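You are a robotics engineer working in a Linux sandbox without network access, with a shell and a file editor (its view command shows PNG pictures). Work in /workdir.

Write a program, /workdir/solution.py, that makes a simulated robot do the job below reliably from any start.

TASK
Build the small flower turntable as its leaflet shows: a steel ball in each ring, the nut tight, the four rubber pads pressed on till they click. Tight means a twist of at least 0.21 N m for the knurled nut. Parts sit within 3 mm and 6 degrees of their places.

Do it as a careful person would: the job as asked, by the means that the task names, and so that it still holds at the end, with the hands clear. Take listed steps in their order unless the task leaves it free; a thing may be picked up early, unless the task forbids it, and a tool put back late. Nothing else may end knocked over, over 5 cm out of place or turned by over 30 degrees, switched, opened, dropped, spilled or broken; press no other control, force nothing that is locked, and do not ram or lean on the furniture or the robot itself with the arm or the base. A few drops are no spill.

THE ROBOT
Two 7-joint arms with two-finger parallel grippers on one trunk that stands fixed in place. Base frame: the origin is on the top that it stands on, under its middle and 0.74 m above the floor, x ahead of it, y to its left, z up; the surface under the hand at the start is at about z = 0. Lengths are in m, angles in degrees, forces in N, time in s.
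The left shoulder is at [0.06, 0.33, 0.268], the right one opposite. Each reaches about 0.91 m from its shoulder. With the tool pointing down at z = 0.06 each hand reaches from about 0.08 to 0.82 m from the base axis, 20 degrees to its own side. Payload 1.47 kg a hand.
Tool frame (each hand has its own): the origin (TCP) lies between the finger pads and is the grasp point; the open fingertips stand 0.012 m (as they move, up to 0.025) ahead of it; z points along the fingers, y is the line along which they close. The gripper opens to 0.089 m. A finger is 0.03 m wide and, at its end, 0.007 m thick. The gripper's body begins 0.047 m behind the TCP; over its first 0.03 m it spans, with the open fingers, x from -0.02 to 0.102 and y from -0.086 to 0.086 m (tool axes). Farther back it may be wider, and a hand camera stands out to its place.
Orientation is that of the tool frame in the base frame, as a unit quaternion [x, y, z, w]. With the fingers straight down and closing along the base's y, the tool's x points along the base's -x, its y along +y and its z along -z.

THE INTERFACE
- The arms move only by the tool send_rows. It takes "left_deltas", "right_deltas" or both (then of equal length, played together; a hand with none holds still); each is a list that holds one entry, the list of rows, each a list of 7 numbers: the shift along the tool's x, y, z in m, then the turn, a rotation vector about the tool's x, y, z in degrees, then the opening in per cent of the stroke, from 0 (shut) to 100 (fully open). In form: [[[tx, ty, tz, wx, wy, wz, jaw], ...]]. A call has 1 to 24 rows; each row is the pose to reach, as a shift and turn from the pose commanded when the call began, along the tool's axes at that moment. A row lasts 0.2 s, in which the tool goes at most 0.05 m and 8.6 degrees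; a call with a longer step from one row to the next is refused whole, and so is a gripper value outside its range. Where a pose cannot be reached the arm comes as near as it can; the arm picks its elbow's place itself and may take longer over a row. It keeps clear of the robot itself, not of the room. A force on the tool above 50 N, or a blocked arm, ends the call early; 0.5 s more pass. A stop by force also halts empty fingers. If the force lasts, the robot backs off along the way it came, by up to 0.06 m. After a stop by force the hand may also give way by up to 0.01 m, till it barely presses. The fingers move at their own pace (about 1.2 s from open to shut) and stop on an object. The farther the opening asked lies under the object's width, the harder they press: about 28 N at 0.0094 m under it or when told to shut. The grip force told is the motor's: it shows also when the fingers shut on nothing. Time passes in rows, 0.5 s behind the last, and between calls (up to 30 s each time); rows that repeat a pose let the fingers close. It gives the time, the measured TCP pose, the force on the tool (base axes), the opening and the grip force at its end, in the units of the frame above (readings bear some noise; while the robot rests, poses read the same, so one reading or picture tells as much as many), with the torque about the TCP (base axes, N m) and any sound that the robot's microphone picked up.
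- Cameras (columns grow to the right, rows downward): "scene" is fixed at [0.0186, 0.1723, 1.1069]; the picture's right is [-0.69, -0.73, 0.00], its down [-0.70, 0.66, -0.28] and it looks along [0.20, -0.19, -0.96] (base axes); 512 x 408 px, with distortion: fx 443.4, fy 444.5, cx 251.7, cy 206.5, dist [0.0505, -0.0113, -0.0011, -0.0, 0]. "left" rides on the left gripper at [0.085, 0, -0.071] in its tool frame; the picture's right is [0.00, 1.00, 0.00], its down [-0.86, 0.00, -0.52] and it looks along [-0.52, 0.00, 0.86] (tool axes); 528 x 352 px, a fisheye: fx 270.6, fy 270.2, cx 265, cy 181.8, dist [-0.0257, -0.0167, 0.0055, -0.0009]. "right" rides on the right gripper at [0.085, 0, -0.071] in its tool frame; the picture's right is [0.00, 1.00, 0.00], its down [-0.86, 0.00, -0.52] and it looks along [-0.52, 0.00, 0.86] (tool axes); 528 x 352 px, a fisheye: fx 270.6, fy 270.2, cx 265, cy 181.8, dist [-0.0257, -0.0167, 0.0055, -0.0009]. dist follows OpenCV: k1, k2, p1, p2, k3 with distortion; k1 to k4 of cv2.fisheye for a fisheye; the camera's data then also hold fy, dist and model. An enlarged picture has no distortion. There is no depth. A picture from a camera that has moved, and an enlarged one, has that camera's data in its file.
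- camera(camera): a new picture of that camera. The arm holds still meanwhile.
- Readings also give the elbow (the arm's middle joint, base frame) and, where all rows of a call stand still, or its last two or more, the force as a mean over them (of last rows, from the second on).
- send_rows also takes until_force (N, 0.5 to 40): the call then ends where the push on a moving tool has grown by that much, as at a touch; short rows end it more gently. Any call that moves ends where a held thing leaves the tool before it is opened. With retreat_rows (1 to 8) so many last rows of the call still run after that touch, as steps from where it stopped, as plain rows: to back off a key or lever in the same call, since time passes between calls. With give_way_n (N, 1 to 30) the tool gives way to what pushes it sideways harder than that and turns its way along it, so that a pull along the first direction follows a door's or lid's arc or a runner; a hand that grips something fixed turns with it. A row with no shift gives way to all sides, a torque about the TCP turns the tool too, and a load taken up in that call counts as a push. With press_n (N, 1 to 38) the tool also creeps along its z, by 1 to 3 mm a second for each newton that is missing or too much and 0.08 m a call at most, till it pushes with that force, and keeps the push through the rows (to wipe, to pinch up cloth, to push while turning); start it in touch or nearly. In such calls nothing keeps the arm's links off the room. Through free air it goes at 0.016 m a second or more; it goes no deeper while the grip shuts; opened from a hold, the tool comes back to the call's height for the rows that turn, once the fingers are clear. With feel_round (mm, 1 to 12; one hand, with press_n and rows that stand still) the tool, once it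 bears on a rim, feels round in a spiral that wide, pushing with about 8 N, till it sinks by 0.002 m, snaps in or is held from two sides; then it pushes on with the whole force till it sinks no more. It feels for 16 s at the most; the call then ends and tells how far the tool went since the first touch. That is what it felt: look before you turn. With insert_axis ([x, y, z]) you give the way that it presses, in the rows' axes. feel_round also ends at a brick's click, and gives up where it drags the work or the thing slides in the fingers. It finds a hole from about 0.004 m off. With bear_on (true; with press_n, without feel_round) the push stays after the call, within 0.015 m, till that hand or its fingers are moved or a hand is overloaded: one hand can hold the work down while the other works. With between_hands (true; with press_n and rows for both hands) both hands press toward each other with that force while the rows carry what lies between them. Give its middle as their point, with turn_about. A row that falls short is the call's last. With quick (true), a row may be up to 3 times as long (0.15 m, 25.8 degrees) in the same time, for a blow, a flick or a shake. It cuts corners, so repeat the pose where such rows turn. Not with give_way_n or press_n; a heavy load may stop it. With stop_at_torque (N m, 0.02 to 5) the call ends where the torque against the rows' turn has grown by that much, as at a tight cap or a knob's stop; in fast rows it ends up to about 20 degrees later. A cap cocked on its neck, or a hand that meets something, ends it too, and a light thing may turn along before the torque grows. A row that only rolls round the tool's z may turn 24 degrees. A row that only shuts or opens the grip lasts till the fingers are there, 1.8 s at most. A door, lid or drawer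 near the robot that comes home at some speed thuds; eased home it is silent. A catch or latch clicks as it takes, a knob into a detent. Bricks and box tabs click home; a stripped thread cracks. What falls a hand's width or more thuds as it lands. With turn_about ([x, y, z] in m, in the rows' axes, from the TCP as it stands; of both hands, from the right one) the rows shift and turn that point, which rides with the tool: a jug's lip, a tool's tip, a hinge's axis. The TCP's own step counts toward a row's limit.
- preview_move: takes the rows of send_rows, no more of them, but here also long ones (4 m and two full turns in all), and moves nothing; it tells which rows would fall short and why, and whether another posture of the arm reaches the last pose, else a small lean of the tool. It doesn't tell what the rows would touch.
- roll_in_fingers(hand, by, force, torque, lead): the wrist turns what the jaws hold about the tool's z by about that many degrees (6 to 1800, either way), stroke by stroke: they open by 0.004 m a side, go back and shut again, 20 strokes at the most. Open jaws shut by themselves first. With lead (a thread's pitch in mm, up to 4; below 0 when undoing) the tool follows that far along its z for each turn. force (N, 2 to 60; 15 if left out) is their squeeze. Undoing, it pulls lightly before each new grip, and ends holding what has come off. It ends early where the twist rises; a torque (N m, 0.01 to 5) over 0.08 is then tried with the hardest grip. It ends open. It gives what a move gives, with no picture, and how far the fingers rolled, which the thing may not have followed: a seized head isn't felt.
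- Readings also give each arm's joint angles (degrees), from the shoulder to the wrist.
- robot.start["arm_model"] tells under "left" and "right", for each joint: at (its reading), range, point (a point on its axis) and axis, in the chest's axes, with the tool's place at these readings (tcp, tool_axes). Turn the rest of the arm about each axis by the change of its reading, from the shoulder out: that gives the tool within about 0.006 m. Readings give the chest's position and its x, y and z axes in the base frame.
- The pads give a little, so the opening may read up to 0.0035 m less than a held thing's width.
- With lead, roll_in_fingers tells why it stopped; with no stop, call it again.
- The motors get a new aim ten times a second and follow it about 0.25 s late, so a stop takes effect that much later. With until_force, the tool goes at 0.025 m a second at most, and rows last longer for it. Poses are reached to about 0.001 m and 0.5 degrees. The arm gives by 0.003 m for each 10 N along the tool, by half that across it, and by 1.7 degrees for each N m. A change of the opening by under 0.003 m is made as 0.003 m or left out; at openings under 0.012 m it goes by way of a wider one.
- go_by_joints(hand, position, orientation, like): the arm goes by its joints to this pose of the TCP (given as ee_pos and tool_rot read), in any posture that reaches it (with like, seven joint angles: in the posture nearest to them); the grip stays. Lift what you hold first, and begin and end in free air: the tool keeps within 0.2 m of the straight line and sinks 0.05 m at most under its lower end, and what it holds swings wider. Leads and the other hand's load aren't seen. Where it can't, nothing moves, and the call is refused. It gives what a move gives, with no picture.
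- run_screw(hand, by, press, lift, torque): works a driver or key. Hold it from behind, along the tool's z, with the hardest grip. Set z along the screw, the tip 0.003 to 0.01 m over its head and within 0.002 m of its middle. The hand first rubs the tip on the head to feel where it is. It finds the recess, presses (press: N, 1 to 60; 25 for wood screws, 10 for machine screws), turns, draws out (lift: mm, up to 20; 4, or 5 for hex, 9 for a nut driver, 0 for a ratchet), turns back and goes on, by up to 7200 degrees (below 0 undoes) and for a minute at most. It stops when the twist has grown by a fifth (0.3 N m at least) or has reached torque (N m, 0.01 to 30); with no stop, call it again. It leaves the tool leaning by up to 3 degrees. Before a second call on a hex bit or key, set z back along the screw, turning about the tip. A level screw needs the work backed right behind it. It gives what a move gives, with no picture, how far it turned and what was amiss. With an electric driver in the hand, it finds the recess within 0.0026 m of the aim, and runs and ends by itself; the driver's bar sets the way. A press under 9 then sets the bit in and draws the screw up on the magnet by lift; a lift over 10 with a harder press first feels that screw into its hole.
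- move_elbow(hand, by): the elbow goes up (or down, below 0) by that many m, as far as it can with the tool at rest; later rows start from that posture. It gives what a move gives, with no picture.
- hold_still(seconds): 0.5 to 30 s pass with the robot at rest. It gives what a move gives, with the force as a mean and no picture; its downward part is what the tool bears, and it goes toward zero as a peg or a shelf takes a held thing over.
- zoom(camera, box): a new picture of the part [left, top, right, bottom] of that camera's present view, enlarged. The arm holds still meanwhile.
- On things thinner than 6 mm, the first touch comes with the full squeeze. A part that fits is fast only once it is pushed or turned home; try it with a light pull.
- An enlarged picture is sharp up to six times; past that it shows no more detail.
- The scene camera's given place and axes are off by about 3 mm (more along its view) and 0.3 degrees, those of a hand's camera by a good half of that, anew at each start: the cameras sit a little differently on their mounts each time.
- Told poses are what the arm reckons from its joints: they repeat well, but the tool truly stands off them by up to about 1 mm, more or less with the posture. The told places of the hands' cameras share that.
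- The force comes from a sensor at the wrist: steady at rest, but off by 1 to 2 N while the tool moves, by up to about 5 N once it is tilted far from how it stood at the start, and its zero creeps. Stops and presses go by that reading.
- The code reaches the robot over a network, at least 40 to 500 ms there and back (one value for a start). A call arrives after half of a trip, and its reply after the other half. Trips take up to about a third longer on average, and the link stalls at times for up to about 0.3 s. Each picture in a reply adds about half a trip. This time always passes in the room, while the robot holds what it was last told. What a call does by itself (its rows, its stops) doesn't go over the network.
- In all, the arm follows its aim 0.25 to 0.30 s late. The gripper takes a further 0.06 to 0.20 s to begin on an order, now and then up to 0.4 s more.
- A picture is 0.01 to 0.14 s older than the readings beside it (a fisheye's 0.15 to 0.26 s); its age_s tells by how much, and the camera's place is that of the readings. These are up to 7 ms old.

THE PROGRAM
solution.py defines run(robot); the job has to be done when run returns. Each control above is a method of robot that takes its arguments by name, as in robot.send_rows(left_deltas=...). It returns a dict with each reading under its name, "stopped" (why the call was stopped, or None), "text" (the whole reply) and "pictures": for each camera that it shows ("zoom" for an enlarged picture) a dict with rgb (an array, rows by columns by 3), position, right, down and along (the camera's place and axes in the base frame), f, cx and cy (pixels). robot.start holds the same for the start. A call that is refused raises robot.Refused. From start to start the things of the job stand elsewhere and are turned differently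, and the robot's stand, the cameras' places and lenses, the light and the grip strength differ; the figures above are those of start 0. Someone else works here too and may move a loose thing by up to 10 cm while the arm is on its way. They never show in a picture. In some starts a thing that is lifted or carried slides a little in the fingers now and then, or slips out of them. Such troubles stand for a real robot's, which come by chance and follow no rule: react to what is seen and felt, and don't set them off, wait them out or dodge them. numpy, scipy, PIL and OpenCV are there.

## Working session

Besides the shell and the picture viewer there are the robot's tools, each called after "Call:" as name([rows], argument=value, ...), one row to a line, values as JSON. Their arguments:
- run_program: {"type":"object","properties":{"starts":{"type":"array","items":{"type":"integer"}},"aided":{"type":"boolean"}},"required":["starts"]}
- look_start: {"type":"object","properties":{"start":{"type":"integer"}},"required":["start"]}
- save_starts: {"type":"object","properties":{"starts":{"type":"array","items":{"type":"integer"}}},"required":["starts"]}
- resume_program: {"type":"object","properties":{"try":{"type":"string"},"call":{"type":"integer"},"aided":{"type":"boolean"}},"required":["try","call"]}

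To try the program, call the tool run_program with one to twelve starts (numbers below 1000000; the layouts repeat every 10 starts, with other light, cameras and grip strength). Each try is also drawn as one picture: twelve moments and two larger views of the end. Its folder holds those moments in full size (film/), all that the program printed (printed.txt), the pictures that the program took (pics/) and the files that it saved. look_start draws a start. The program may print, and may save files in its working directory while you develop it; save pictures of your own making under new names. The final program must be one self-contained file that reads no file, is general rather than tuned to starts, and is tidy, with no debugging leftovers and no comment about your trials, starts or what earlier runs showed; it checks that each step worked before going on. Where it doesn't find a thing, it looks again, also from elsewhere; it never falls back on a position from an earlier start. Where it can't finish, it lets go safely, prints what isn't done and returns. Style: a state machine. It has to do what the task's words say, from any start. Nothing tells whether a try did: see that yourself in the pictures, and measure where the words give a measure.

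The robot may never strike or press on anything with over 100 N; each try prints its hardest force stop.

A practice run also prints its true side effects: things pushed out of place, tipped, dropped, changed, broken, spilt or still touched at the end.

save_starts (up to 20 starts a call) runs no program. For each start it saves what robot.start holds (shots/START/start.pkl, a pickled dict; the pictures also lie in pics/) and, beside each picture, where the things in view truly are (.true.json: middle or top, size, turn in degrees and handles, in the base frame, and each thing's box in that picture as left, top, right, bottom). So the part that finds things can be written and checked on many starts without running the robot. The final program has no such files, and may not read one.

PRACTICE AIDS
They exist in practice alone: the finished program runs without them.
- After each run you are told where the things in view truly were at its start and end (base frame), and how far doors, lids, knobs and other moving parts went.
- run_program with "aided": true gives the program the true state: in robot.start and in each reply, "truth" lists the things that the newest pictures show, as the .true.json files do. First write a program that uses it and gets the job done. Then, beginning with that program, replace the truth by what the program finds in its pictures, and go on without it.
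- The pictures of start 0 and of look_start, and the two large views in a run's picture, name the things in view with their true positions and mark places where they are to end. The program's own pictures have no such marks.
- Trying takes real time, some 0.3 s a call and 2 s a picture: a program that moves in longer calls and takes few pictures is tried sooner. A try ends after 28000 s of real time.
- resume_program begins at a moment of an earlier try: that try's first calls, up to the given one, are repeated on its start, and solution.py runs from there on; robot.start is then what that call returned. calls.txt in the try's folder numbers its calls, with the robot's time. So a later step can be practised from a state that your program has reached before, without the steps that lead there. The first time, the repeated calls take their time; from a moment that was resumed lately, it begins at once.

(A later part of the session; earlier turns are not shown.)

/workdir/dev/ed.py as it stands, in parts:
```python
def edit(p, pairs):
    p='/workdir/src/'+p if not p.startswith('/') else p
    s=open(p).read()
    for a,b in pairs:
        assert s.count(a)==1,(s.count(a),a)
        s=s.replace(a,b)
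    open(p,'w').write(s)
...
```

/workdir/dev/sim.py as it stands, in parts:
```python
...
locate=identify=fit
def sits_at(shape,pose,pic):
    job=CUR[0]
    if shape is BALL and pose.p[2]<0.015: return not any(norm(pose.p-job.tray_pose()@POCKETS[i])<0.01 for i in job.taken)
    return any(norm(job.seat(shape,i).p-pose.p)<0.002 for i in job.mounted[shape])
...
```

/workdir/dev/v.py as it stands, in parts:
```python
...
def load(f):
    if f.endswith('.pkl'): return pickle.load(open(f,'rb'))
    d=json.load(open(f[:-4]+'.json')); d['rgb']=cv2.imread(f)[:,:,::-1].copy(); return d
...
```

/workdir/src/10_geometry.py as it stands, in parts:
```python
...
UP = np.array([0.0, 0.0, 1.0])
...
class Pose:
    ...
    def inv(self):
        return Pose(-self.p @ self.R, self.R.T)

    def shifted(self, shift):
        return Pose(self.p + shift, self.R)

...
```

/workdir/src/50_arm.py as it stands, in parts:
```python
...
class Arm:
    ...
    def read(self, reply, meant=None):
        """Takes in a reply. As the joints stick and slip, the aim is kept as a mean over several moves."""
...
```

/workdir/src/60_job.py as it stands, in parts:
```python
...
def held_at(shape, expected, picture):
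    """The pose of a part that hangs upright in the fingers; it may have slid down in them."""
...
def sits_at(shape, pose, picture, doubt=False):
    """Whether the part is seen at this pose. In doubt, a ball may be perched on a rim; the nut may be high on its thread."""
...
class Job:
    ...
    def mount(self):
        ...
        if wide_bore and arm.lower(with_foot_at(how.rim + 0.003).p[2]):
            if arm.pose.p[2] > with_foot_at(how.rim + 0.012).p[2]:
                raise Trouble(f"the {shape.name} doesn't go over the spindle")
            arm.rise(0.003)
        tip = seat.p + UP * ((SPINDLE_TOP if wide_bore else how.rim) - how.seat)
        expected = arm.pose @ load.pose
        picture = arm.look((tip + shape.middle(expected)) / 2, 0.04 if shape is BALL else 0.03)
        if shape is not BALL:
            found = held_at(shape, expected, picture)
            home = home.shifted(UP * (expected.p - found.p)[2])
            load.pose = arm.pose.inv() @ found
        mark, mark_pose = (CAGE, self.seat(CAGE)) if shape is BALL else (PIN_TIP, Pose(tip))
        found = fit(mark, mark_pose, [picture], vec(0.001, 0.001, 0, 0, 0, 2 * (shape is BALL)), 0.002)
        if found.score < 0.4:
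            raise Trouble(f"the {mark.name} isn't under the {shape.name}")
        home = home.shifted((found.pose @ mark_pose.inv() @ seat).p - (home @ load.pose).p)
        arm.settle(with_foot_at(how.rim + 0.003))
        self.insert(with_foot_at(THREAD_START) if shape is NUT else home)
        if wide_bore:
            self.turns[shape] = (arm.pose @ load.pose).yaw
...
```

```bash
cd /workdir; sed -n 340,522p src/60_job.py
```

```text
        picture = self.arm.look(shape.middle(pose), shape.radius + 0.018)
        found = identify(shape, pose, picture, 0.014)
        if found.score < (0.45 if thing is self.base else GOOD_FIT):
            if thing is self.base:
                self.find_turntable()
            print(f"The {shape.name} isn't where it was; looking for it.")
            self.forget(thing)
            self.last_seen[shape] = pose.p
            self.tries += 1
            return False
        self.relocate(thing, Pose(thing.pose.p + found.pose.p - pose.p) if thing is self.base else found.pose)
        for ball in [other for other in self.loose if other.holder is thing]:
            if picture.sees(BALL.points(ball.pose)).all() and not sits_at(BALL, ball.pose, picture):
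                self.loose.remove(ball)
        return True

    def line_up(self, thing, grip):
        """Goes over a grip and looks at the thing. Returns the corrected grip, or None if much has changed."""
        before = thing.pose
        thing.tried.append(grip.R)
        self.go(grip.shifted(UP * HOVER))
        if not self.look_at(thing.holder or thing) or thing not in self.loose + [self.base]:
            return None
        change = thing.pose @ before.inv()
        if norm(change @ grip.p - grip.p) > 0.008 or norm(turn_vector(change.R)) > 6:
            thing.tried.pop()
            return None
        return change @ grip

    # ---- states

    def survey(self):
        """Looks over the table from high up and maps the parts and the room."""
        self.take(None)
        for arm in sorted(self.arms, key=lambda arm: arm.joints.outreach(arm.angles), reverse=self.tries % 2):
            arm.set_fingers(STROKE)
            arm.tuck(0.42)
            self.park(arm)
        pictures = []
        for arm in self.arms:
            own = []
            for y, lean in ((0.0, -12), (0.17, -10), (0.32, -8)):
                R = tool_axes(-90 * arm.joints.sense, lean)
                arm.jump(Pose(vec(0.32 + 0.02 * (self.tries % 3), -y * arm.joints.sense, 0.44) - R @ CAMERA.p, R))
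                own.append(arm.overview())
            arm.table = table_chroma(own)
            for picture in own:
                picture.table = arm.table
            pictures += own
            self.park(arm)

        def candidates(shape, z=0.0, cell=0.003, count=1):
            poses = variants(shape, Pose(vec(0.33, 0, z)), step=5.0)
            return [found.pose for found in match(shape, poses, pictures, (0.29, 0.58), cell, count) if found.score > 0.2]

        turntable = candidates(DISC_FACE, PARTS[DISC].seat) if self.mounted[DISC] else candidates(BASE)
        if not turntable:
            raise Trouble("the base isn't in sight")
        self.base, self.loose = Thing(BASE, Pose(vec(*turntable[0].p[:2], 0))), []
        for shape in (CAGE, DISC, TRAY):
            for pose in candidates(shape) if not self.mounted.get(shape) else ():
                self.add(shape, pose)
        self.room = map_room(pictures, self.loose + [self.base])
        for arm, wall in zip(self.arms, self.room.walls):
            arm.joints.elbow_room = max(0.45, abs(wall) - 0.035)
        for shape in (NUT, BUSH, PAD, WASHER):
            terrain = self.terrain()
            clear = [pose for pose in candidates(shape, 0.0, 0.0015, 40) if terrain.under(pose.p, 0.012) < 0.005]
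            for pose in clear[:PARTS[shape].count - len(self.mounted[shape])]:
                self.add(shape, pose)
        return State.CALIBRATE

    def calibrate(self):
        """Finds how a hand's camera truly sits: feels the base's height, then sees it from three sides."""
        if self.may_slide(self.base):
            self.part = self.base
            return State.SLIDE
        arm = next((arm for arm in self.arms[::-1] if arm not in self.levels), None)
        if arm is None:
            return State.INSPECT

        def sight(radius):
            arm.call("hold_still", seconds=0.5)
            picture = arm.look(self.centre + UP * BASE_TOP, radius)
            found = locate(BASE, self.base.pose, picture, 0.02, freedom=ANY_WAY)
            if found.score < GOOD_FIT:
                self.find_turntable()
            return picture, found.pose.p

        self.hover(self.centre + UP * 0.17, [arm], also=-0.13)
        first, self.centre[:] = sight(0.11)
        feel = Pose(vec(*self.centre[:2], BASE_TOP + fingertip(0.04)), tool_axes(arm.pose.yaw))
        arm.opening = 0.04
        arm.move(feel.shifted(UP * 0.06))
        if not arm.lower(feel.p[2] - 0.005) or abs(arm.pose.p[2] - feel.p[2]) > 0.004:
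            raise Trouble("the base's top wasn't felt at its height")
        level = self.centre[2] = arm.pose.p[2] - fingertip(arm.gap) - BASE_TOP
        arm.rise(0.07)
        arm.set_fingers(STROKE)
        pictures, terrain = [first], self.terrain()
        for spin in (-115, 0, 115):
            pose = Pose(self.centre + UP * 0.115, tool_axes(arm.joints.azimuth(self.centre) - 180 - spin))
            if terrain.crowding(pose, STROKE, arm.other_shoulder) < 4:
                arm.jump(pose)
                pictures.append(sight(0.09)[0])
        found = fit(BASE, self.base.pose, pictures, vec(0.01, 0.01, 0, 0.3, 0.3, 0), 0.005,
                    mount_freedom=vec(0.002, 0.002, 0.003, 0.2, 0.2, 0.2))
        if found.score < 0.7:
            raise Trouble("the pictures of the base don't agree")
        arm.mount, self.levels[arm] = arm.mount @ found.mount, level
        return State.CALIBRATE

    def inspect(self):
        """Looks at the turntable from above and takes from the picture where it is and what is on it."""
        self.hover(self.centre + UP * 0.16, [self.arm] if self.arm else self.arms)
        self.centre[2] = self.levels[self.arm]
        picture = self.arm.look(self.centre + UP * 0.035, 0.105)
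        covered = bool(self.mounted[DISC])
        found = locate(*self.top(), picture, 0.012, freedom=FLAT)
        if found.score < 0.45:
            if covered and self.kind is DISC:
                self.mounted[DISC].clear()
                raise Trouble("the disc isn't in its place")
            self.find_turntable()
        self.centre[:2] = found.pose.p[:2]
        if covered:
            self.turns[DISC] = found.pose.yaw
        elif self.kind in (CAGE, BALL, DISC):
            self.turns[CAGE] = locate(CAGE, self.seat(CAGE), picture, 0.004, freedom=FLAT).pose.yaw
        expected = len(self.mounted[self.kind])
        for shape in {self.kind, BALL if self.kind is DISC and not covered else self.kind}:
            self.mounted[shape] = {index for index in range(PARTS[shape].count)
                                   if sits_at(shape, self.seat(shape, index), picture, doubt=bool(self.tries))}
        if len(self.mounted[self.kind]) < expected:
            raise Trouble(f"a {self.kind.name} isn't in its place")
        progress = sum(map(len, self.mounted.values()))
        if progress > self.best:
            self.best, self.tries, self.steps = progress, 0, 0
        if self.mounted[NUT] and not self.nut_tight:
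            return State.TIGHTEN
        self.clicked &= self.mounted[PAD]
        if self.mounted[PAD] - self.clicked:
            return State.PRESS
        due = [shape for shape, how in PARTS.items() if len(self.mounted[shape]) < how.count]
        if not due:
            return State.FINISHED
        self.kind = due[0]
        return State.APPROACH

    def search(self):
        """Looks for a part that isn't where it was, or has fallen."""
        shape = self.kind
        if shape is BALL and not any(thing.shape is TRAY for thing in self.loose):
            shape = TRAY
        levels = [0.0]
        if shape.radius < 0.02:
            levels += [DISC_TOP] if self.mounted[DISC] else [DISC.height, BASE_TOP] + [BASE_TOP + CAGE.height] * (shape is BALL)
        self.add(shape, self.sweep(shape, self.last_seen.pop(shape, self.centre), levels))
        return State.APPROACH

    def approach(self):
        """Chooses the next part and a grip for it, and looks at it from right above that grip."""
        known = [thing for thing in self.loose if thing.shape is self.kind]
        missing = len(known) + len(self.mounted[self.kind]) < PARTS[self.kind].count
        if not known or missing and self.kind in self.last_seen:
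            return State.SEARCH
        part = min(known, key=lambda thing: (len(thing.tried), thing.holder is not None, self.room.leeway(thing.pose.p[None])))
        self.part = part.holder or part
        may_slide = self.may_slide(self.part)
        try:
            arm, grip = self.plan_grip(part)
        except Trouble:
            if may_slide:
                return State.SLIDE
            raise
        if may_slide and len(part.tried) > 1:
            return State.SLIDE
        if arm is not self.arm:
            self.take(arm)
            return State.INSPECT
        arm.opening = PARTS[self.kind].width + PARTS[self.kind].play
        self.part, self.grip = part, self.line_up(part, grip)
        return State.PICK if self.grip else State.APPROACH
```

```bash
cd /workdir; cat src/10_geometry.py src/20_shapes.py src/40_terrain.py
```

```text
"""Builds the small flower turntable as its leaflet shows.

Order of work: bush, cage, eight balls, disc, washer, nut, four pads. Parts are found with the
hand cameras by fitting their outlines to enlarged pictures; heights are felt with the fingertips.
Lengths are in m, angles in degrees, forces in N.
"""
import heapq
import itertools
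from contextlib import suppress
from dataclasses import dataclass, field, replace
from enum import Enum, auto
from functools import cached_property, lru_cache

import cv2
import numpy as np
from scipy.ndimage import gaussian_filter1d
from scipy.optimize import least_squares
from scipy.spatial.transform import Rotation

ORIGIN = np.zeros(3)
UP = np.array([0.0, 0.0, 1.0])
FINGERS_DOWN = np.diag([-1.0, 1.0, -1.0])


class Trouble(Exception):
    """One attempt at a step has gone wrong; the step may be tried again."""


# ---------------------------------------------------------------- geometry

def vec(*values):
    return np.array(values, float)


def norm(v):
    return np.linalg.norm(v, axis=-1)


def unit(v):
    return v / np.maximum(norm(v), 1e-12)[..., None]


def turn(x=0.0, y=0.0, z=0.0):
    """The matrix of a rotation vector in degrees."""
    return cv2.Rodrigues(np.radians(vec(x, y, z)))[0]


def turn_vector(R):
    return Rotation.from_matrix(R).as_rotvec(degrees=True)


def bearing(v):
    return np.degrees(np.arctan2(v[1], v[0]))


def polar(radius, angle, z=0.0):
    return vec(radius * np.cos(np.radians(angle)), radius * np.sin(np.radians(angle)), z)


def wrap(angle, period=360.0):
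    return (angle + period / 2) % period - period / 2


def swing(a, b):
    """The shortest rotation that takes the unit vector a to b."""
    axis = np.cross(a, b)
    if norm(axis) < 1e-9:
        return np.eye(3) if a @ b > 0 else turn(x=180)
    return turn(*unit(axis) * np.degrees(np.arctan2(norm(axis), a @ b)))


def tool_axes(yaw, lean=0.0):
    """Fingers down, camera towards the robot at yaw 0; a positive lean lowers the camera."""
    return turn(z=yaw) @ turn(y=-lean) @ FINGERS_DOWN


@dataclass
class Pose:
    p: np.ndarray
    R: np.ndarray = field(default_factory=lambda: np.eye(3))

    def __matmul__(self, other):
        if isinstance(other, Pose):
            return Pose(self @ other.p, self.R @ other.R)
        return np.asarray(other) @ self.R.T + self.p

    def inv(self):
        return Pose(-self.p @ self.R, self.R.T)

    def shifted(self, shift):
        return Pose(self.p + shift, self.R)

    def at_height(self, z):
        return Pose(vec(*self.p[:2], z), self.R)

    @property
    def yaw(self):
        """The turn about the upright that is left when the tilt is taken out."""
        axis = self.R[:, 2]
        return bearing((swing(axis, UP if axis[2] > 0 else -UP) @ self.R)[:, 1]) - 90

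    @property
    def tilt(self):
        return np.degrees(np.arccos(np.clip(self.R[2, 2], -1, 1)))


# ---------------------------------------------------------------- the parts' shapes

def ring_points(radius, z=0.0, count=None):
    count = count or int(np.clip(radius * 5000, 28, 120))
    angles = np.linspace(0, 2 * np.pi, count, endpoint=False)
    return np.c_[radius * np.cos(angles), radius * np.sin(angles), np.full(count, z)]


def circle(radius, z, at=(0, 0, 0), facing=UP):
    """A line on a flat face: its points, its directions there and the way the face looks."""
    points = ring_points(radius, z)
    return points + at, unit(np.cross(UP, points)), facing


def line(a, b, facing=UP):
    a, b = vec(*a), vec(*b)
    count = int(np.clip(norm(b - a) / 0.002, 4, 30))
    points = np.linspace(a, b, 2 * count + 1)[1::2]
    return points, np.tile(unit(b - a), (count, 1)), facing


def rectangle(x0, x1, y0, y1, z, corner=0.0):
    return ([line((x0 + corner, y, z), (x1 - corner, y, z)) for y in (y0, y1)]
            + [line((x, y0 + corner, z), (x, y1 - corner, z)) for x in (x0, x1)])


def corners(low, high):
    return vec(*itertools.product(*zip(low, high)))


def turned_edges(profile, eye):
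    """Outline and creases of a convex turned solid; profile lists (radius, z) from the foot up."""
    closed = vec((0, profile[0][1]), *profile, (0, profile[-1][1]))
    normals = unit(np.diff(closed, axis=0)[:, ::-1] * (1, -1))
    for i, (radius, z) in enumerate(profile):
        points = ring_points(radius, z)
        outwards = unit(points * (1, 1, 0))
        below, above = (((n[0] * outwards + n[1] * UP) * (eye - points)).sum(1) > 0 for n in normals[i:i + 2])
        shown = (below | above) if normals[i] @ normals[i + 1] < 0.8 else (below != above)
        yield points[shown], np.cross(UP, outwards)[shown]
    for (r0, z0), (r1, z1), n in zip(profile, profile[1:], normals[1:]):
        cosine = (n[0] * r0 - n[1] * (eye[2] - z0)) / max(n[0] * norm(eye[:2]), 1e-9)
        if abs(cosine) < 1 and z1 - z0 > 0.003:
            for side in (-1, 1):
                angle = bearing(eye) + side * np.degrees(np.arccos(cosine))
                yield line(polar(r0, angle, z0), polar(r1, angle, z1))[:2]


def drum(radius, foot, top, chamfer=0.0):
    if not chamfer:
        return [(radius, foot), (radius, top)]
    return [(radius, foot), (radius, top - chamfer), (radius - chamfer, top)]


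@dataclass(eq=False)
class Shape:
    """A thing as it stands: the origin is in the middle of its foot and z points up."""
    name: str
    colour: str
    radius: float
    height: float
    solids: list = field(default_factory=list)      # (profile, place of its axis)
    lines: list = field(default_factory=list)
    face: np.ndarray = None                         # points at which the colour shows
    period: float = 0.0                             # the turn after which it looks the same; 0 if round
    slabs: list = field(default_factory=list)       # corner points of further convex pieces

    def edges(self, eye):
        """Points on the edges that show from eye, and the edges' directions there."""
        found = [(points + at, along) for profile, at in self.solids
                 for points, along in turned_edges(profile, eye - at)]
        found += [(points, along) for points, along, facing in self.lines if (eye - points[0]) @ facing > 0]
        return tuple(np.concatenate(column) for column in zip(*found))

    @cached_property
    def pieces(self):
        """The corner points of each convex piece."""
        return self.slabs + [np.concatenate([ring_points(r, z, 32) for r, z in profile]) + at
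                             for profile, at in self.solids]

    def points(self, pose):
        return pose @ np.concatenate(self.pieces)

    def middle(self, pose):
        return pose @ (UP * self.height / 2)

    def resting(self, place, R):
        """The pose with the axes R in which the middle is over place and the lowest point level with it."""
        turned = Pose(ORIGIN, R)
        return turned.shifted(place - vec(*self.middle(turned)[:2], self.points(turned)[:, 2].min()))


class MirrorBall(Shape):
    """Besides its faint outline, a polished ball shows where the mirrored table ends."""

    def edges(self, eye):
        middle = UP * self.radius
        view = unit(eye - middle)
        outline = ring_points(1.0, count=40) @ swing(UP, view).T
        horizon = unit(view + unit(ring_points(1.0, -0.05, count=40)))
        loops = [middle + self.radius * loop for loop in (outline, horizon)]
        return np.concatenate(loops), unit(np.concatenate([np.roll(p, -1, 0) - np.roll(p, 1, 0) for p in loops]))


def sleeve(name, colour, radius, height, bore, chamfer=0.0):
    profile = drum(radius, chamfer, height, chamfer)
    if chamfer:
        profile.insert(0, (radius - chamfer, 0))
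    bores = [circle(r, z, facing=facing) for r in {bore, bore + chamfer} for z, facing in ((height, UP), (0, -UP))]
    return Shape(name, colour, radius, height, [(profile, ORIGIN)], bores, ring_points((radius + bore) / 2, height, 12))


BASE_TOP, DISC_TOP, PEG_TOP, SPINDLE_TOP = 0.020, 0.048, 0.059, 0.069
RINGS = [polar(0.060, 45 * i) for i in range(8)]
PEGS = [polar(0.066, 45 + 90 * i) for i in range(4)]
POCKETS = [vec(x, y, 0.011) for x in (-0.021, 0.021) for y in (-0.063, -0.021, 0.021, 0.063)]

BASE = Shape("base", "plain", 0.095, BASE_TOP,
             solids=[(drum(0.095, 0, BASE_TOP, 0.001), ORIGIN), (drum(0.004, BASE_TOP, SPINDLE_TOP, 0.001), ORIGIN)],
             lines=[circle(0.0479, BASE_TOP), circle(0.0721, BASE_TOP)],
             face=ring_points(0.060, BASE_TOP, 16))
CAGE = Shape("cage", "plain", 0.072, 0.009, period=45,
             solids=[(drum(0.017, 0, 0.009), ORIGIN)] + [(drum(0.012, 0, 0.009), at) for at in RINGS],
             slabs=[corners((0, -0.003, 0), (0.05, 0.003, 0.006)) @ turn(z=45 * i).T for i in range(8)],
             lines=[circle(0.0095, 0.009)] + [circle(0.00875, 0.009, at) for at in RINGS]
             + [line(*vec((0.018, y, 0.006), (0.047, y, 0.006)) @ turn(z=45 * i).T)
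                for i in range(8) for y in (-0.003, 0.003)],
             face=np.concatenate([ring_points(r, 0.009, 8) for r in (0.013, 0.025, 0.040)]))
DISC_FACE = Shape("disc", "wood", 0.095, 0.012, period=180,
                  solids=[(drum(0.095, 0, 0.012), ORIGIN)],
                  lines=rectangle(-0.018, 0.018, 0.018, 0.043, 0.012, 0.005)
                  + rectangle(-0.018, 0.018, -0.043, -0.018, 0.012, 0.005),
                  face=ring_points(0.086, 0.012, 16))
DISC = replace(DISC_FACE, lines=DISC_FACE.lines + [circle(0.0095, 0.012)],
               solids=DISC_FACE.solids + [(drum(0.004, 0.012, 0.023, 0.0012), at) for at in PEGS])
TRAY = Shape("ball block", "wood", 0.090, 0.014, period=180,
             slabs=[corners((-0.040, -0.082, 0), (0.040, 0.082, 0.014))],
             lines=rectangle(-0.040, 0.040, -0.082, 0.082, 0.014),
             face=vec(*itertools.product((-0.034, 0, 0.034), (-0.075, -0.042, 0, 0.042, 0.075), (0.014,))))
BALL = MirrorBall("ball", "plain", 0.008, 0.016, face=ring_points(0.003, 0.014, 6),
                  solids=[([(0.001, 0), (0.008, 0.005), (0.008, 0.011), (0.001, 0.016)], ORIGIN)])
PAD = Shape("pad", "black", 0.012, 0.025,
            solids=[([(0.012, 0)] + [tuple(vec(0.008, 0.021) + polar(0.004, 22.5 * i)[:2]) for i in range(5)], ORIGIN)],
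            lines=[circle(0.004, 0, facing=-UP)],
            face=ring_points(0.006, 0.025, 8))
BUSH = sleeve("bush", "brass", 0.009, 0.029, 0.00435, 0.0005)
WASHER = sleeve("washer", "plain", 0.014, 0.008, 0.0044, 0.0005)
NUT = Shape("nut", "brass", 0.0146, 0.012,
            solids=[([(0.012, 0), (0.0146, 0.002), (0.0146, 0.012)], ORIGIN)],
            lines=[circle(0.0043, 0.012)],
            face=ring_points(0.009, 0.012, 12))


# ---------------------------------------------------------------- the hand's bulk and what is in its way

CAMERA = Pose(vec(0.085, 0, -0.071), turn(y=-31.2) @ turn(z=90))
STROKE = 0.089
POSTS = [(0.0, 0.0, 0.065), (0.06, 0.33, 0.077), (0.06, -0.33, 0.077)]      # the robot's own: x, y, radius
SILL = 0.05         # how far something may stand out from a wall


def fingertip(gap):
    """How far the fingertips stand ahead of the TCP at this opening."""
    return np.sqrt(0.055 ** 2 - (0.0355 - (STROKE - gap) / 2) ** 2) - 0.0305


def finger_boxes(gap):
    """Boxes (low corner, high corner) round the fingers in the tool frame, the two ends first."""
    tip = fingertip(gap)
    steps = [(0.0075, tip - 0.012, tip), (0.014, tip - 0.03, tip - 0.012), (0.042, -0.047, tip - 0.03)]
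    boxes = []
    for thickness, back, front in steps:
        boxes.append((vec(-0.015, gap / 2, back), vec(0.015, gap / 2 + thickness, front)))
        boxes.append((vec(-0.015, -gap / 2 - thickness, back), vec(0.015, -gap / 2, front)))
    return boxes


def box_surface(low, high, pitch):
    grid = np.stack(np.meshgrid(*(np.linspace(a, b, int((b - a) / pitch) + 2) for a, b in zip(low, high))), -1)
    return grid[(np.isclose(grid, low) | np.isclose(grid, high)).any(-1)]


@lru_cache(maxsize=None)
def hand_points(gap):
    """Points on the fingers and points on the rest of the hand and wrist, in the tool frame."""
    body = [((-0.02, -0.07, -0.077), (0.02, 0.07, -0.047), 0.008),
            ((0.02, -0.03, -0.1), (0.102, 0.03, -0.047), 0.008),
            ((-0.04, -0.06, -0.16), (0.04, 0.06, -0.077), 0.02),
            ((-0.05, -0.05, -0.33), (0.05, 0.05, -0.16), 0.03)]
    return (np.concatenate([box_surface(*box, 0.006) for box in finger_boxes(gap)]),
            np.concatenate([box_surface(*box) for box in body]))


def finger_ends(gap):
    return np.concatenate([box_surface(*box, 0.004) for box in finger_boxes(gap)[:2]])


def lowest_finger(pose, gap):
    return (pose @ np.concatenate([corners(*box) for box in finger_boxes(gap)[:2]]))[:, 2].min()


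@dataclass
class Room:
    heights: np.ndarray = 0.0
    walls: tuple = (-0.8, 0.8)      # the y of the right and of the left one

    def leeway(self, points, *shoulders):
        """How far the points keep from the robot's posts, from these shoulders on them and from the side walls."""
        gaps = [norm(points[:, :2] - (x, y)) - radius for x, y, radius in POSTS]
        gaps += [norm((points - shoulder)[:, :2]) - 0.12 * ramp(points[:, 2], -0.1, 0.22) for shoulder in shoulders]
        return np.concatenate(gaps + [points[:, 1] - self.walls[0] - SILL, self.walls[1] - SILL - points[:, 1]]).min()


class Terrain:
    """The heights of whatever stands on the table, on a grid."""
    CELL = 0.002
    XS, YS = np.arange(-0.2, 0.9, CELL), np.arange(-0.8, 0.8, CELL)

    def __init__(self, things, room=Room()):
        self.room = room
        heights = np.zeros((len(self.XS), len(self.YS)), np.float32)
        pieces = [thing.pose @ piece for thing in things for piece in thing.shape.pieces]
        pieces += [ring_points(0.065, 0.02, 32) + (x, y, 0) for x, y, _ in POSTS]
        for piece in sorted(pieces, key=lambda points: points[:, 2].max()):
            hull = cv2.convexHull(np.stack(self.cells(piece)[::-1], -1).astype(np.int32))
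            cv2.fillConvexPoly(heights, hull, float(piece[:, 2].max()))
        self.widened = {0: np.maximum(heights, np.float32(room.heights))}

    def cells(self, points):
        return tuple(np.round((points[..., k] - axis[0]) / self.CELL).astype(int).clip(0, len(axis) - 1)
                     for k, axis in enumerate((self.XS, self.YS)))

    def heights(self, margin=0):
        """The grid with everything widened by margin."""
        if margin not in self.widened:
            size = 2 * round(margin / self.CELL) + 1
            self.widened[margin] = cv2.dilate(self.widened[0], cv2.getStructuringElement(cv2.MORPH_ELLIPSE, (size, size)))
        return self.widened[margin]

    def under(self, points, margin=0):
        return self.heights(margin)[self.cells(points)]

    def clearance(self, points, margin=0):
        return (points[:, 2] - self.under(points, margin)).min()

    def crowding(self, pose, gap, shoulder, give=0.0):
        """A price for the lack of room round the hand; the fingertips may reach give into what is under them."""
        fingers, body = (pose @ points for points in hand_points(round(gap, 3)))
        leeway = self.room.leeway(np.r_[fingers, body] + UP * 0.05, shoulder)
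        for margin, price in ((0, np.inf), (0.002, 40), (0.004, 12), (0.008, 4), (0.014, 2), (0.024, 1)):
            if leeway < max(2 * margin, 0.004) or self.clearance(fingers, margin) < -give or self.clearance(body, margin) < margin / 2:
                return price
        return 0


def table_chroma(pictures):
    views = [picture.top_view(np.arange(0.12, 0.5, 0.005), np.arange(-0.42, 0.42, 0.005), 0.0) for picture in pictures]
    return np.median(np.concatenate([chroma(rgb[seen]) for rgb, seen in views]), 0)


def map_room(pictures, things):
    """Where the table ends, a wall is taken to stand; ahead it leans back as steeply as the leaflet does."""
    table = Terrain(things).heights(0.02) > 0
    for picture in pictures:
        rgb, seen = picture.top_view(Terrain.XS, Terrain.YS, 0.0)
        table |= seen & (colour_map("table", cv2.blur(rgb, (3, 3)), picture.table) > 0.5)
    table = cv2.morphologyEx(table.astype(np.uint8), cv2.MORPH_OPEN, np.ones((5, 5), np.uint8))
    table = cv2.morphologyEx(table, cv2.MORPH_CLOSE, np.ones((25, 25), np.uint8))
    beyond = np.logical_or.accumulate((table == 0) & (Terrain.XS[:, None] > 0.2))
    heights = (1.6 * Terrain.CELL * np.cumsum(beyond, 0)).clip(0, 0.3)
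    beside = beyond[np.searchsorted(Terrain.XS, 0.3)] & (abs(Terrain.YS) > 0.42)
    heights[:, beside] = 0.04
    edges = Terrain.YS[beside]
    return Room(heights, (edges[edges < 0].max(initial=-0.8), edges[edges > 0].min(initial=0.8)))
```

```bash
cd /workdir; cat src/30_vision.py; cat dev/fault.py dev/log.py dev/fb.sh dev/build.sh; ls runs | tail -30
```

```text
# ---------------------------------------------------------------- pictures

def ramp(value, zero, one):
    return np.clip((value - zero) / (one - zero), 0, 1)


def chroma(rgb):
    return np.log(rgb[..., ::2] + 4) - np.log(rgb[..., 1:2] + 4)


def colour_map(colour, rgb, table):
    """How well each pixel suits a colour, from 0 to 1; table is the table's chroma in that camera."""
    tint = chroma(rgb)
    warmth = tint[..., 0] - tint[..., 1]
    in_shade = np.clip(tint @ table / max(table @ table, 0.04), 1, 2)[..., None] * table
    like_table = ramp(norm(tint - in_shade) / max(norm(table), 0.2), 0.65, 0.35)
    if colour == "table":
        return like_table
    if colour == "brass":
        return ramp(warmth, 0.3, 0.7)
    if colour == "wood":
        return ramp(warmth, 0.0, 0.2)
    if colour == "black":
        light = rgb.mean(-1)
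        around = cv2.medianBlur(light.astype(np.uint8), min(2 * (min(light.shape) // 3) + 1, 71))
        return ramp((light + 4) / (around + 4.0), 0.8, 0.55)
    return ramp(warmth, 0.55, 0.35) * (1 - like_table)


class Picture:
    """A hand camera's picture. Boxes (pose, low corner, high corner) in hides block its view."""

    def __init__(self, data, mount=Pose(ORIGIN), hides=(), table=None):
        self.rgb = data["rgb"].astype(np.float32)
        axes = np.array([data["right"], data["down"], data["along"]]).T
        self.camera = Pose(vec(*data["position"]), Rotation.from_matrix(axes).as_matrix()) @ mount
        self.focus = vec(data["f"], data.get("fy", data["f"]))
        self.centre = vec(data["cx"], data["cy"])
        self.fisheye = data["dist"] if data.get("model") == "fisheye" else None
        self.size = vec(*self.rgb.shape[1::-1])
        self.hides = list(hides)
        self.table = table

    def project(self, points, camera=None):
        local = (camera or self.camera).inv() @ points
        flat = local[..., :2] / np.maximum(local[..., 2:], 1e-3)
        if self.fisheye is not None:
            off_axis = np.arctan(norm(flat))
            flat = unit(flat) * (off_axis * np.polyval([*self.fisheye[::-1], 1], off_axis ** 2))[..., None]
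        return self.centre + self.focus * flat

    def pixels_per_metre(self, point):
        return self.focus[0] / norm(point - self.camera.p)

    def sees(self, points):
        pixels = self.project(points)
        seen = ((pixels > 3) & (pixels < self.size - 4)).all(-1)
        for pose, low, high in self.hides:
            eye = pose.inv() @ self.camera.p
            rays = pose.inv() @ points - eye + 1e-12
            a, b = (low - eye) / rays, (high - eye) / rays
            enters, leaves = np.minimum(a, b).max(-1), np.maximum(a, b).min(-1)
            seen &= (enters > leaves) | (enters > 1) | (leaves < 0)
        return seen

    def sample(self, pixels, blur=0.0):
        rgb = cv2.GaussianBlur(self.rgb, (0, 0), blur) if blur > 0.5 else self.rgb
        return cv2.remap(rgb, pixels.astype(np.float32), None, cv2.INTER_LINEAR, borderMode=cv2.BORDER_REPLICATE)

    def top_view(self, xs, ys, z):
        """The level z as seen from above (x down the rows, y along them), and where it is seen."""
        points = np.stack(np.meshgrid(xs, ys, z, indexing="ij"), -1)[:, :, 0]
        shrink = (xs[1] - xs[0]) * self.pixels_per_metre(points.mean((0, 1)))
        return self.sample(self.project(points), 0.35 * shrink), self.sees(points)

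    def find_edges(self, shape, pose, window):
        """Pairs the shape's edges with the picture's, looking up to window metres to each side."""
        points, along = shape.edges(pose.inv() @ self.camera.p)
        seen = self.sees(pose @ points)
        points, along = points[seen], along[seen]
        pixels = self.project(pose @ points)
        along = unit(self.project(pose @ (points + 1e-4 * along)) - pixels)
        across = along[:, ::-1] * (1, -1)
        if not len(points):
            return points, pixels, across, np.zeros(0, bool)
        scale = self.pixels_per_metre(pose.p)
        window = max(1.5, window * scale)
        steps = np.arange(-int(2 * window) - 8, int(2 * window) + 9) / 2
        normal = pixels[:, None] + steps[:, None] * across[:, None]
        strips = [self.sample(normal + k * along[:, None]) for k in np.linspace(-1, 1, 5) * np.clip(0.0006 * scale, 1, 4)]
        slope = 2 * norm(gaussian_filter1d(np.mean(strips, 0), 1.6, axis=1, order=1))
        peak = (slope >= np.roll(slope, 1, 1)) & (slope > np.roll(slope, -1, 1)) & (abs(steps) <= window)
        best = np.argmax(peak * np.sqrt(slope) * np.exp(-(steps / window) ** 2), 1).clip(1, len(steps) - 2)
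        before, top, after = (slope[np.arange(len(best)), best + k] for k in (-1, 0, 1))
        offset = steps[best] + np.clip(0.25 * (before - after) / np.minimum(before - 2 * top + after, -1e-6), -0.5, 0.5)
        return points, pixels + offset[:, None] * across, across, peak.any(1) & (top > self.faintest_edge)

    @cached_property
    def faintest_edge(self):
        smooth = cv2.GaussianBlur(self.rgb, (0, 0), 1.0)
        return 1.0 + 3.0 * np.quantile(norm(np.diff(smooth[::4], axis=1)), 0.4)


@dataclass
class Fit:
    pose: Pose
    score: float                # the share of the shape's edges that the pictures bear out
    mount: Pose = None          # the correction of the camera's place, where that was fitted too


LEVEL = vec(0.01, 0.01, 0.0007, 0, 0, 10)       # how far a fit may shift (m) and turn (degrees) a thing
ANY_WAY = vec(0.01, 0.01, 0.005, 10, 10, 10)


def fit(shape, pose, pictures, freedom=LEVEL, window=0.002, mount_freedom=np.zeros(6)):
    """Moves the shape from pose till its edges lie on those of the pictures."""
    sigma = np.r_[freedom, mount_freedom]
    free = sigma > 0
    middle = shape.middle(pose)

    def unpack(x):
        v = np.zeros(12)
        v[free] = x * sigma[free]
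        R = turn(*v[3:6])
        if not shape.period:
            R = swing(pose.R[:, 2], R @ pose.R[:, 2])
        return Pose(middle + v[:3] + R @ (pose.p - middle), R @ pose.R), Pose(v[6:9], turn(*v[9:]))

    def pair_up(x, window):
        placed, mount = unpack(x)
        return [(picture, *picture.find_edges(shape, picture.camera @ mount.inv() @ picture.camera.inv() @ placed, window))
                for picture in pictures]

    def misses(x, pairs):
        placed, mount = unpack(x)
        return np.concatenate([((picture.project(placed @ points, picture.camera @ mount) - pixels) * across).sum(1)[found]
                               for picture, points, pixels, across, found in pairs])

    def cost(x, pairs, tolerance):
        relative = misses(x, pairs) / tolerance
        weight = np.sqrt(60 * len(pictures) / max(len(relative), 60))
        return np.r_[weight * np.sign(relative) * np.sqrt(np.log1p(relative ** 2)), x]

    x = np.zeros(free.sum())
    scale = pictures[0].pixels_per_metre(middle)
    for width in np.geomspace(max(window, 0.0005), 0.0005, 5):
        x = least_squares(cost, x, args=(pair_up(x, width), max(0.4, width * scale / 4)), max_nfev=12).x
    pairs = pair_up(x, 0.0005)
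    shown = sum(len(pair[1]) for pair in pairs)
    placed, mount = unpack(x)
    return Fit(placed, (abs(misses(x, pairs)) < max(0.9, 0.0004 * scale)).sum() / max(shown, 30), mount)


def edge_maps(rgb):
    """For eight directions across an edge: how clearly such an edge runs at or beside each pixel."""
    smooth = cv2.GaussianBlur(np.log(rgb + 12), (0, 0), 0.7)
    dx, dy = np.gradient(smooth, axis=(0, 1))
    slopes = [norm(dx * np.cos(a) + dy * np.sin(a)) for a in np.arange(8) * np.pi / 8]
    floor = 0.02 + 2 * np.median(slopes[0])
    clear = [(slopes[k] - slopes[k - 4]).clip(0) / (slopes[k] + floor) for k in range(8)]
    return [cv2.GaussianBlur(c.astype(np.float32), (0, 0), 0.6) for c in clear]


def match(shape, poses, pictures, reach, cell, count=1):
    """Slides the shape, in each of the poses, by up to reach (in x, in y) over the pictures' top views.

    Returns the best count places as fits, scored by edges and colour.
    """
    centre = shape.middle(poses[0])
    level = centre[2] + abs(poses[0].R[2, 2]) * shape.height / 2
    slide = np.ceil(np.broadcast_to(reach, 2) / cell).astype(int)
    border = int((shape.radius + 1.3 * shape.height) / cell) + 2
    xs, ys = (centre[k] + cell * np.arange(-slide[k] - border, slide[k] + border + 1) for k in (0, 1))
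    close_up = np.max(reach) < 0.04
    sums = np.zeros((len(poses), 2, 2, *(2 * slide + 1)), np.float32)
    for picture in pictures:
        rgb, seen = picture.top_view(xs, ys, level)
        seen = seen.astype(np.float32)
        maps = [m * seen for m in edge_maps(rgb) + [colour_map(shape.colour, rgb, picture.table).astype(np.float32)]]
        eye = picture.camera.p if close_up else centre + 2 * UP

        def cells(points):
            return (eye + (points - eye) * (level - eye[2]) / (points[:, 2:] - eye[2]) - centre)[:, :2] / cell + border

        for pose, total in zip(poses, sums):
            points, along = shape.edges(pose.inv() @ eye)
            points, along = (column[::len(points) // 130 + 1] for column in (points, along))
            along = cells(pose @ (points + 1e-4 * along)) - cells(pose @ points)
            directions = np.round(bearing(along.T) / 22.5 + 4).astype(int) % 8
            for cue, spots, layers in ((0, points, directions), (1, shape.face, itertools.repeat(8))):
                for (i, j), layer in zip(np.round(cells(pose @ spots)).astype(int).clip(0, 2 * border), layers):
                    window = np.s_[i:i + 2 * slide[0] + 1, j:j + 2 * slide[1] + 1]
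                    total[cue, 0] += maps[layer][window] / len(spots)
                    total[cue, 1] += seen[window] / len(spots)
    edge, colour = np.moveaxis(sums[:, :, 0] / np.maximum(sums[:, :, 1], 0.6), 1, 0)
    scores = edge * (1 - (0.3 if close_up else 0.75) * (1 - colour))
    which, score = scores.argmax(0), scores.max(0)
    fits = []
    for _ in range(count):
        i, j = np.unravel_index(score.argmax(), score.shape)
        fits.append(Fit(poses[which[i, j]].shifted(vec(i - slide[0], j - slide[1], 0) * cell), float(score[i, j])))
        cv2.circle(score, (int(j), int(i)), 4 if close_up else int(1.5 * shape.radius / cell), 0, -1)
    return fits




# ---- development: drops parts on purpose
import random as _random
FAULTS = @@
_rng = [None]; _count = {}
_travel, _follow = Arm.travel, Arm.follow
def _f_travel(self, goal, terrain):
    self.fault = None
    if self.load:
        name = self.load.shape.name
        n = _count[name] = _count.get(name, 0) + 1
        if _rng[0] is None: _rng[0] = _random.Random(str(self.robot.start["left_ee_pos"]) + str(FAULTS))
        share = FAULTS.get((name, n))
        self.fault = _rng[0].random() if share == "r" else share
    return _travel(self, goal, terrain)
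def _f_follow(self, path):
    share, self.fault = getattr(self, "fault", None), None
    if share is None: return _follow(self, path)
    k = min(len(path), max(1, int(share * len(path)) + 2))
    if k > 24: _follow(self, path[:k - 24])
    poses = path[max(0, k - 24):k]
    steps = [self.aim.inv() @ pose for pose in poses]
    rows = [[*s.p.tolist(), *turn_vector(s.R).tolist(), float(np.clip(100 * (self.opening if i < len(steps) - 3 else self.load_width + 0.012) / STROKE, 0, 100))] for i, s in enumerate(steps)]
    load, self.load = self.load, None
    self.read(self.call("send_rows", **{f"{self.side}_deltas": [rows]}), poses[-1])
    print(f"FAULT {load.shape.name} share {share:.2f} at {(self.pose @ load.pose).p * 1000} t={_T[0]}")
    self.load = load
    self.send([self.aim])
Arm.travel, Arm.follow = _f_travel, _f_follow


# ---- development log
import time as _time
np.set_printoptions(precision=2, suppress=True, linewidth=200)
_LOG = open("log.txt", "w"); _N = [0]; _T = [0.0]; _print = print
def log(*a): _print(*a, file=_LOG, flush=True)
def print(*a):
    log("!!", *a)
    if not str(a[0]).startswith(("glint", "pockets", "pad", "dbg")): _print(*a)
_fit = fit
def fit(shape, pose, pictures, *a, **k):
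    f = _fit(shape, pose, pictures, *a, **k); _N[0] += 1
    log(f"    fit#{_N[0]} {shape.name} score {f.score:.2f} at {f.pose.p*1000} moved {(f.pose.p-pose.p)*1000} yaw {f.pose.yaw:.1f} tilt {f.pose.tilt:.1f}" + (f" mount {f.mount.p*1000} {turn_vector(f.mount.R)}" if norm(f.mount.p) else ""))
    pic = pictures[-1]; im = pic.rgb[:, :, ::-1].astype("u1").copy()
    placed = pic.camera @ f.mount.inv() @ pic.camera.inv() @ f.pose
    pts, px, ac, found = pic.find_edges(shape, placed, 0.0005)
    for (u, v), ok in zip(pic.project(placed @ pts), found):
        cv2.circle(im, (int(u*16), int(v*16)), 16, (0, 255, 0) if ok else (0, 0, 255), -1, cv2.LINE_AA, 4)
    cv2.imwrite(f"f{_N[0]:03d}_{shape.name[:6].replace(' ','')}.jpg", im)
    return f
_call = Arm.call
def _logged(self, control, **k):
    r = _call(self, control, **k)
    if "time" in r:
        _T[0] = r["time"]; s = self.side; rows = k.get(s + "_deltas", [[]])[0]
        opts = {a: b for a, b in k.items() if a in ("until_force", "press_n", "feel_round", "by", "torque")}
        log(f"  {r['time']:6.1f} {s[0]} {control[:5]} n={len(rows)} {opts or ''} p={vec(*r[s+'_ee_pos'])*1000} gap={r[s+'_finger_gap']*1000:.1f} F={r[s+'_ft_force']} sw={r[s+'_joint angles'][0]-r[s+'_joint angles'][2]:.0f} q4,7={[round(r[s+'_joint angles'][i]) for i in (3,6)]} out={self.joints.outreach(vec(*r[s+'_joint angles'])):.3f} {(r['stopped'] or '').replace('the force on the tool changed by as much as was asked','TOUCH')[:90]} {r.get('heard') or ''}")
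    return r
Arm.call = _logged
def _wrap(name):
    f = getattr(Job, name)
    def g(self):
        log(f"== {name} {self.kind.name} t={_T[0]}")
        out = f(self)
        if name == "survey":
            for t in self.loose: t.shape is not BALL and log("    ", t.shape.name, t.pose.p*1000, round(t.pose.yaw))
            cv2.imwrite("terrain.png", (np.sqrt(self.terrain().heights()/0.35)*255).astype("u1")[::-1, ::-1])
            import pickle; pickle.dump(dict(centre=self.centre, heights=self.room.heights, walls=self.room.walls, loose=[(t.shape.name, t.pose.p, t.pose.R) for t in self.loose if t.shape is not BALL]), open(f"survey{_T[0]:.0f}.pkl", "wb")); log("    walls", self.room.walls)
        return out
    setattr(Job, name, g)
for _s in State:
    if hasattr(Job, _s.name.lower()): _wrap(_s.name.lower())

_glint = glint
def glint(picture, pose):
    g = _glint(picture, pose); log(f"    glint {g:.2f} at {pose.p*1000}"); return g
#!/bin/bash
# usage: dev/fb.sh '{("ball",1):"r"}'
cd /workdir; python3 - "$1" <<'P'
import sys
open('/tmp/fault.py','w').write(open('/workdir/dev/log.py').read()+open('/workdir/dev/fault.py').read().replace('@@',sys.argv[1]))
P
dev/build.sh /tmp/fault.py
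#!/bin/bash
cd /workdir; cat src/*.py "$@" > solution.py; python3 -m py_compile solution.py && wc -l solution.py
014_start9
015_start6
016_start6
017_start6
018_start6
019_start20
019_start25
020_start20
020_start23
020_start24
020_start28
021_start20
022_start20
023_start21
023_start22
023_start26
023_start27
023_start30
023_start33
024_start22
024_start27
024_start29
024_start30
024_start31
025_start27
025_start30
026_start21
026_start27
027_start22
027_start27
```

```bash
cd /workdir; cat dev/ed.py; python3 - <<'E'
exec(open('/workdir/dev/ed.py').read())
edit('60_job.py',[("""            found = held_at(shape, expected, picture)
            home = home.shifted(UP * (expected.p - found.p)[2])
            load.pose = arm.pose.inv() @ found
""","""            load.pose = arm.pose.inv() @ held_at(shape, expected, picture)
""")])
s=open('/workdir/dev/sim.py').read()
s=s.replace("def sits_at(shape,pose,pic):","def sits_at(shape,pose,pic,doubt=False):")
open('/workdir/dev/sim.py','w').write(s)
E
sed -n 296,342p src/60_job.py; dev/build.sh; (timeout 500 python3 dev/sim.py 0 5 none > /tmp/s1.txt &  timeout 500 python3 dev/sim.py 5 10 none > /tmp/s2.txt; wait); cat /tmp/s1.txt /tmp/s2.txt
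```

```text
def edit(p, pairs):
    p='/workdir/src/'+p if not p.startswith('/') else p
    s=open(p).read()
    for a,b in pairs:
        assert s.count(a)==1,(s.count(a),a)
        s=s.replace(a,b)
    open(p,'w').write(s)
def between(p, a, b, new):
    p='/workdir/src/'+p if not p.startswith('/') else p
    s=open(p).read(); assert s.count(a)==1,(s.count(a),a)
    i=s.index(a); j=s.index(b,i+len(a)) if b else len(s)
    open(p,'w').write(s[:i]+new+s[j:])
        self.take(arm)
        self.withdraw(arm)
        arm.jump(pose)
        if arm.opening < STROKE:
            arm.set_fingers(STROKE)

    def sweep(self, shape, near, levels):
        """Looks for the shape from above, first round near and then all over the table."""
        grid = [vec(x, y, 0) for x in (0.08, 0.3, 0.52) for y in np.linspace(*self.room.walls, 11)[1::2]]
        for spot in [vec(*near[:2], 0)] + sorted(grid, key=lambda spot: norm(spot - near)):
            with suppress(Trouble):
                self.overlook(spot + polar(0.05 * bool(self.tries > 1), 40 * self.tries))
                if pose := self.pick_out(shape, spot, levels):
                    return pose
        self.tries += 2
        raise Trouble(f"the {shape.name} is nowhere to be seen")

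    def pick_out(self, shape, spot, levels):
        picture = self.arm.look(spot, 0.15 + shape.radius)
        terrain = self.terrain()
        small = shape.radius < 0.02
        guesses = []
        for level in levels:
            for poses in resting_ways(shape, spot + UP * level):
                for guess in match(shape, poses, [picture], 0.15, 0.0012 if small else 0.003, 25 if small else 2):
                    middle = shape.middle(guess.pose)
                    if not small or abs(terrain.under(middle) - level) < 0.004 and terrain.under(middle, 0.004) < level + 0.008:
                        guesses.append(guess)
        for guess in sorted(guesses, key=lambda guess: -guess.score)[:4]:
            if guess.score > 0.2:
                close = self.arm.look(shape.middle(guess.pose), shape.radius + 0.02)
                found = identify(shape, guess.pose, close, 0.006)
                if found.score > GOOD_FIT + 0.1:
                    return found.pose
        return None

    def find_turntable(self):
        shape, pose = self.top()
        self.centre[:2] = self.sweep(shape, self.centre, [pose.p[2]]).p[:2]
        raise Trouble("the turntable has been moved")

    def look_at(self, thing):
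        """Corrects a thing's place by a close picture, or forgets the thing if it has gone."""
        shape, pose = self.top() if thing is self.base else (thing.shape, thing.pose)
        picture = self.arm.look(shape.middle(pose), shape.radius + 0.018)
        found = identify(shape, pose, picture, 0.014)
        if found.score < (0.45 if thing is self.base else GOOD_FIT):
1640 solution.py
0 L0  OK 12s out-0.010 slide ball block -0.079>-0.039; slide disc -0.017>0.012
1 L1  OK 11s out-0.101 slide disc -0.050>0.007
2 L2  OK 10s out-0.088 
3 L3  OK 10s out0.001 slide disc -0.052>0.008
4 L6  OK 10s out-0.078 
5 L7  OK 11s out-0.084 slide cage -0.057>0.012
6 L9  OK 10s out-0.003 
7 L0  OK 11s out-0.010 slide ball block -0.079>-0.039; slide disc -0.017>0.012
8 L1  OK 11s out-0.101 slide disc -0.050>0.007
9 L2  OK 10s out-0.088 
```

```bash
cd /workdir; (timeout 560 python3 dev/sim.py 0 21 move > /tmp/s1.txt &  timeout 560 python3 dev/sim.py 21 42 move > /tmp/s2.txt; wait); cat /tmp/s1.txt /tmp/s2.txt; dev/build.sh dev/log.py
```

```text
0 L0 pad->[0.474 0.262] OK 11s out-0.010 slide ball block -0.079>-0.039; slide disc -0.017>0.012
1 L1 pad->[0.422 0.384] OK 11s out-0.101 slide disc -0.050>0.010
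2 L2 nut->[ 0.421 -0.346] OK 9s out-0.088 
3 L3 nut->[ 0.426 -0.121] OK 10s out0.001 slide disc -0.052>0.008
4 L6 pad->[0.602 0.161] OK 9s out-0.078 
5 L7 washer->[ 0.472 -0.173] OK 9s out-0.084 slide cage -0.057>0.012
6 L9 pad->[0.311 0.491] OK 8s out-0.003 
7 L0 pad->[0.423 0.4  ] OK 11s out-0.010 slide ball block -0.079>-0.039; slide disc -0.017>0.012
8 L1 pad->[0.363 0.434] OK 10s out-0.101 slide disc -0.050>0.007
9 L2 base->[ 0.244 -0.027] OK 9s out-0.075 
10 L3 washer->[ 0.363 -0.265] OK 9s out0.001 slide disc -0.052>0.008
11 L6 disc->[0.315 0.243] OK 9s out-0.078 
12 L7 pad->[0.506 0.148] OK 9s out-0.084 slide cage -0.057>0.012
13 L9 washer->[ 0.427 -0.114] OK 8s out-0.003 
14 L0 washer->[ 0.364 -0.14 ] OK 10s out-0.010 slide ball block -0.079>-0.039; slide disc -0.017>0.012
15 L1 ball block->[ 0.201 -0.404] OK 11s out-0.086 slide ball block -0.072>-0.033; slide disc -0.050>0.007
16 L2 pad->[0.547 0.232] OK 9s out-0.090 
17 L3 nut->[ 0.43  -0.279] OK 9s out0.001 slide disc -0.052>0.008
18 L6 pad->[0.438 0.133] OK 9s out-0.078 
19 L7 pad->[0.488 0.331] OK 10s out-0.075 slide cage -0.057>0.012
20 L9 bush->[ 0.458 -0.077] OK 9s out-0.004 
21 L0 nut->[ 0.408 -0.234] OK 11s out-0.010 slide ball block -0.079>-0.039; slide disc -0.017>0.012
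22 L1 bush->[ 0.314 -0.12 ] OK 10s out-0.101 slide disc -0.050>0.007
23 L2 pad->[0.548 0.222] OK 9s out-0.088 
24 L3 bush->[ 0.314 -0.097] OK 10s out0.001 slide disc -0.052>0.008
25 L6 pad->[0.45  0.247] OK 9s out-0.078 
26 L7 pad->[0.55 0.18] OK 9s out-0.094 slide cage -0.057>0.012
27 L9 ball block->[ 0.367 -0.26 ] OK 8s out-0.003 
28 L0 nut->[ 0.449 -0.232] OK 11s out-0.010 slide ball block -0.079>-0.039; slide disc -0.017>0.012
29 L1 bush->[ 0.317 -0.097] OK 10s out-0.101 slide disc -0.050>0.007
30 L2 disc->[0.369 0.27 ] OK 9s out-0.088 
31 L3 pad->[0.347 0.161] OK 9s out0.001 slide disc -0.052>0.008
32 L6 bush->[ 0.384 -0.245] OK 9s out-0.078 
33 L7 nut->[ 0.35  -0.349] OK 9s out-0.084 slide cage -0.057>0.012
34 L9 nut->[ 0.505 -0.235] OK 8s out-0.003 
35 L0 pad->[0.612 0.292] OK 10s out-0.010 slide ball block -0.079>-0.039; slide disc -0.017>0.012
36 L1 ball block->[ 0.257 -0.447] OK 10s out-0.039 slide disc -0.050>0.007
37 L2 disc->[0.382 0.263] OK 9s out-0.088 
38 L3 ball block->[ 0.259 -0.418] OK 10s out0.001 slide ball block -0.020>0.008; slide disc -0.052>0.008
39 L6 bush->[ 0.44  -0.084] OK 9s out-0.078 
40 L7 pad->[0.424 0.334] OK 9s out-0.084 slide cage -0.057>0.012
41 L9 pad->[0.494 0.407] OK 9s out-0.003 
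1687 solution.py
```

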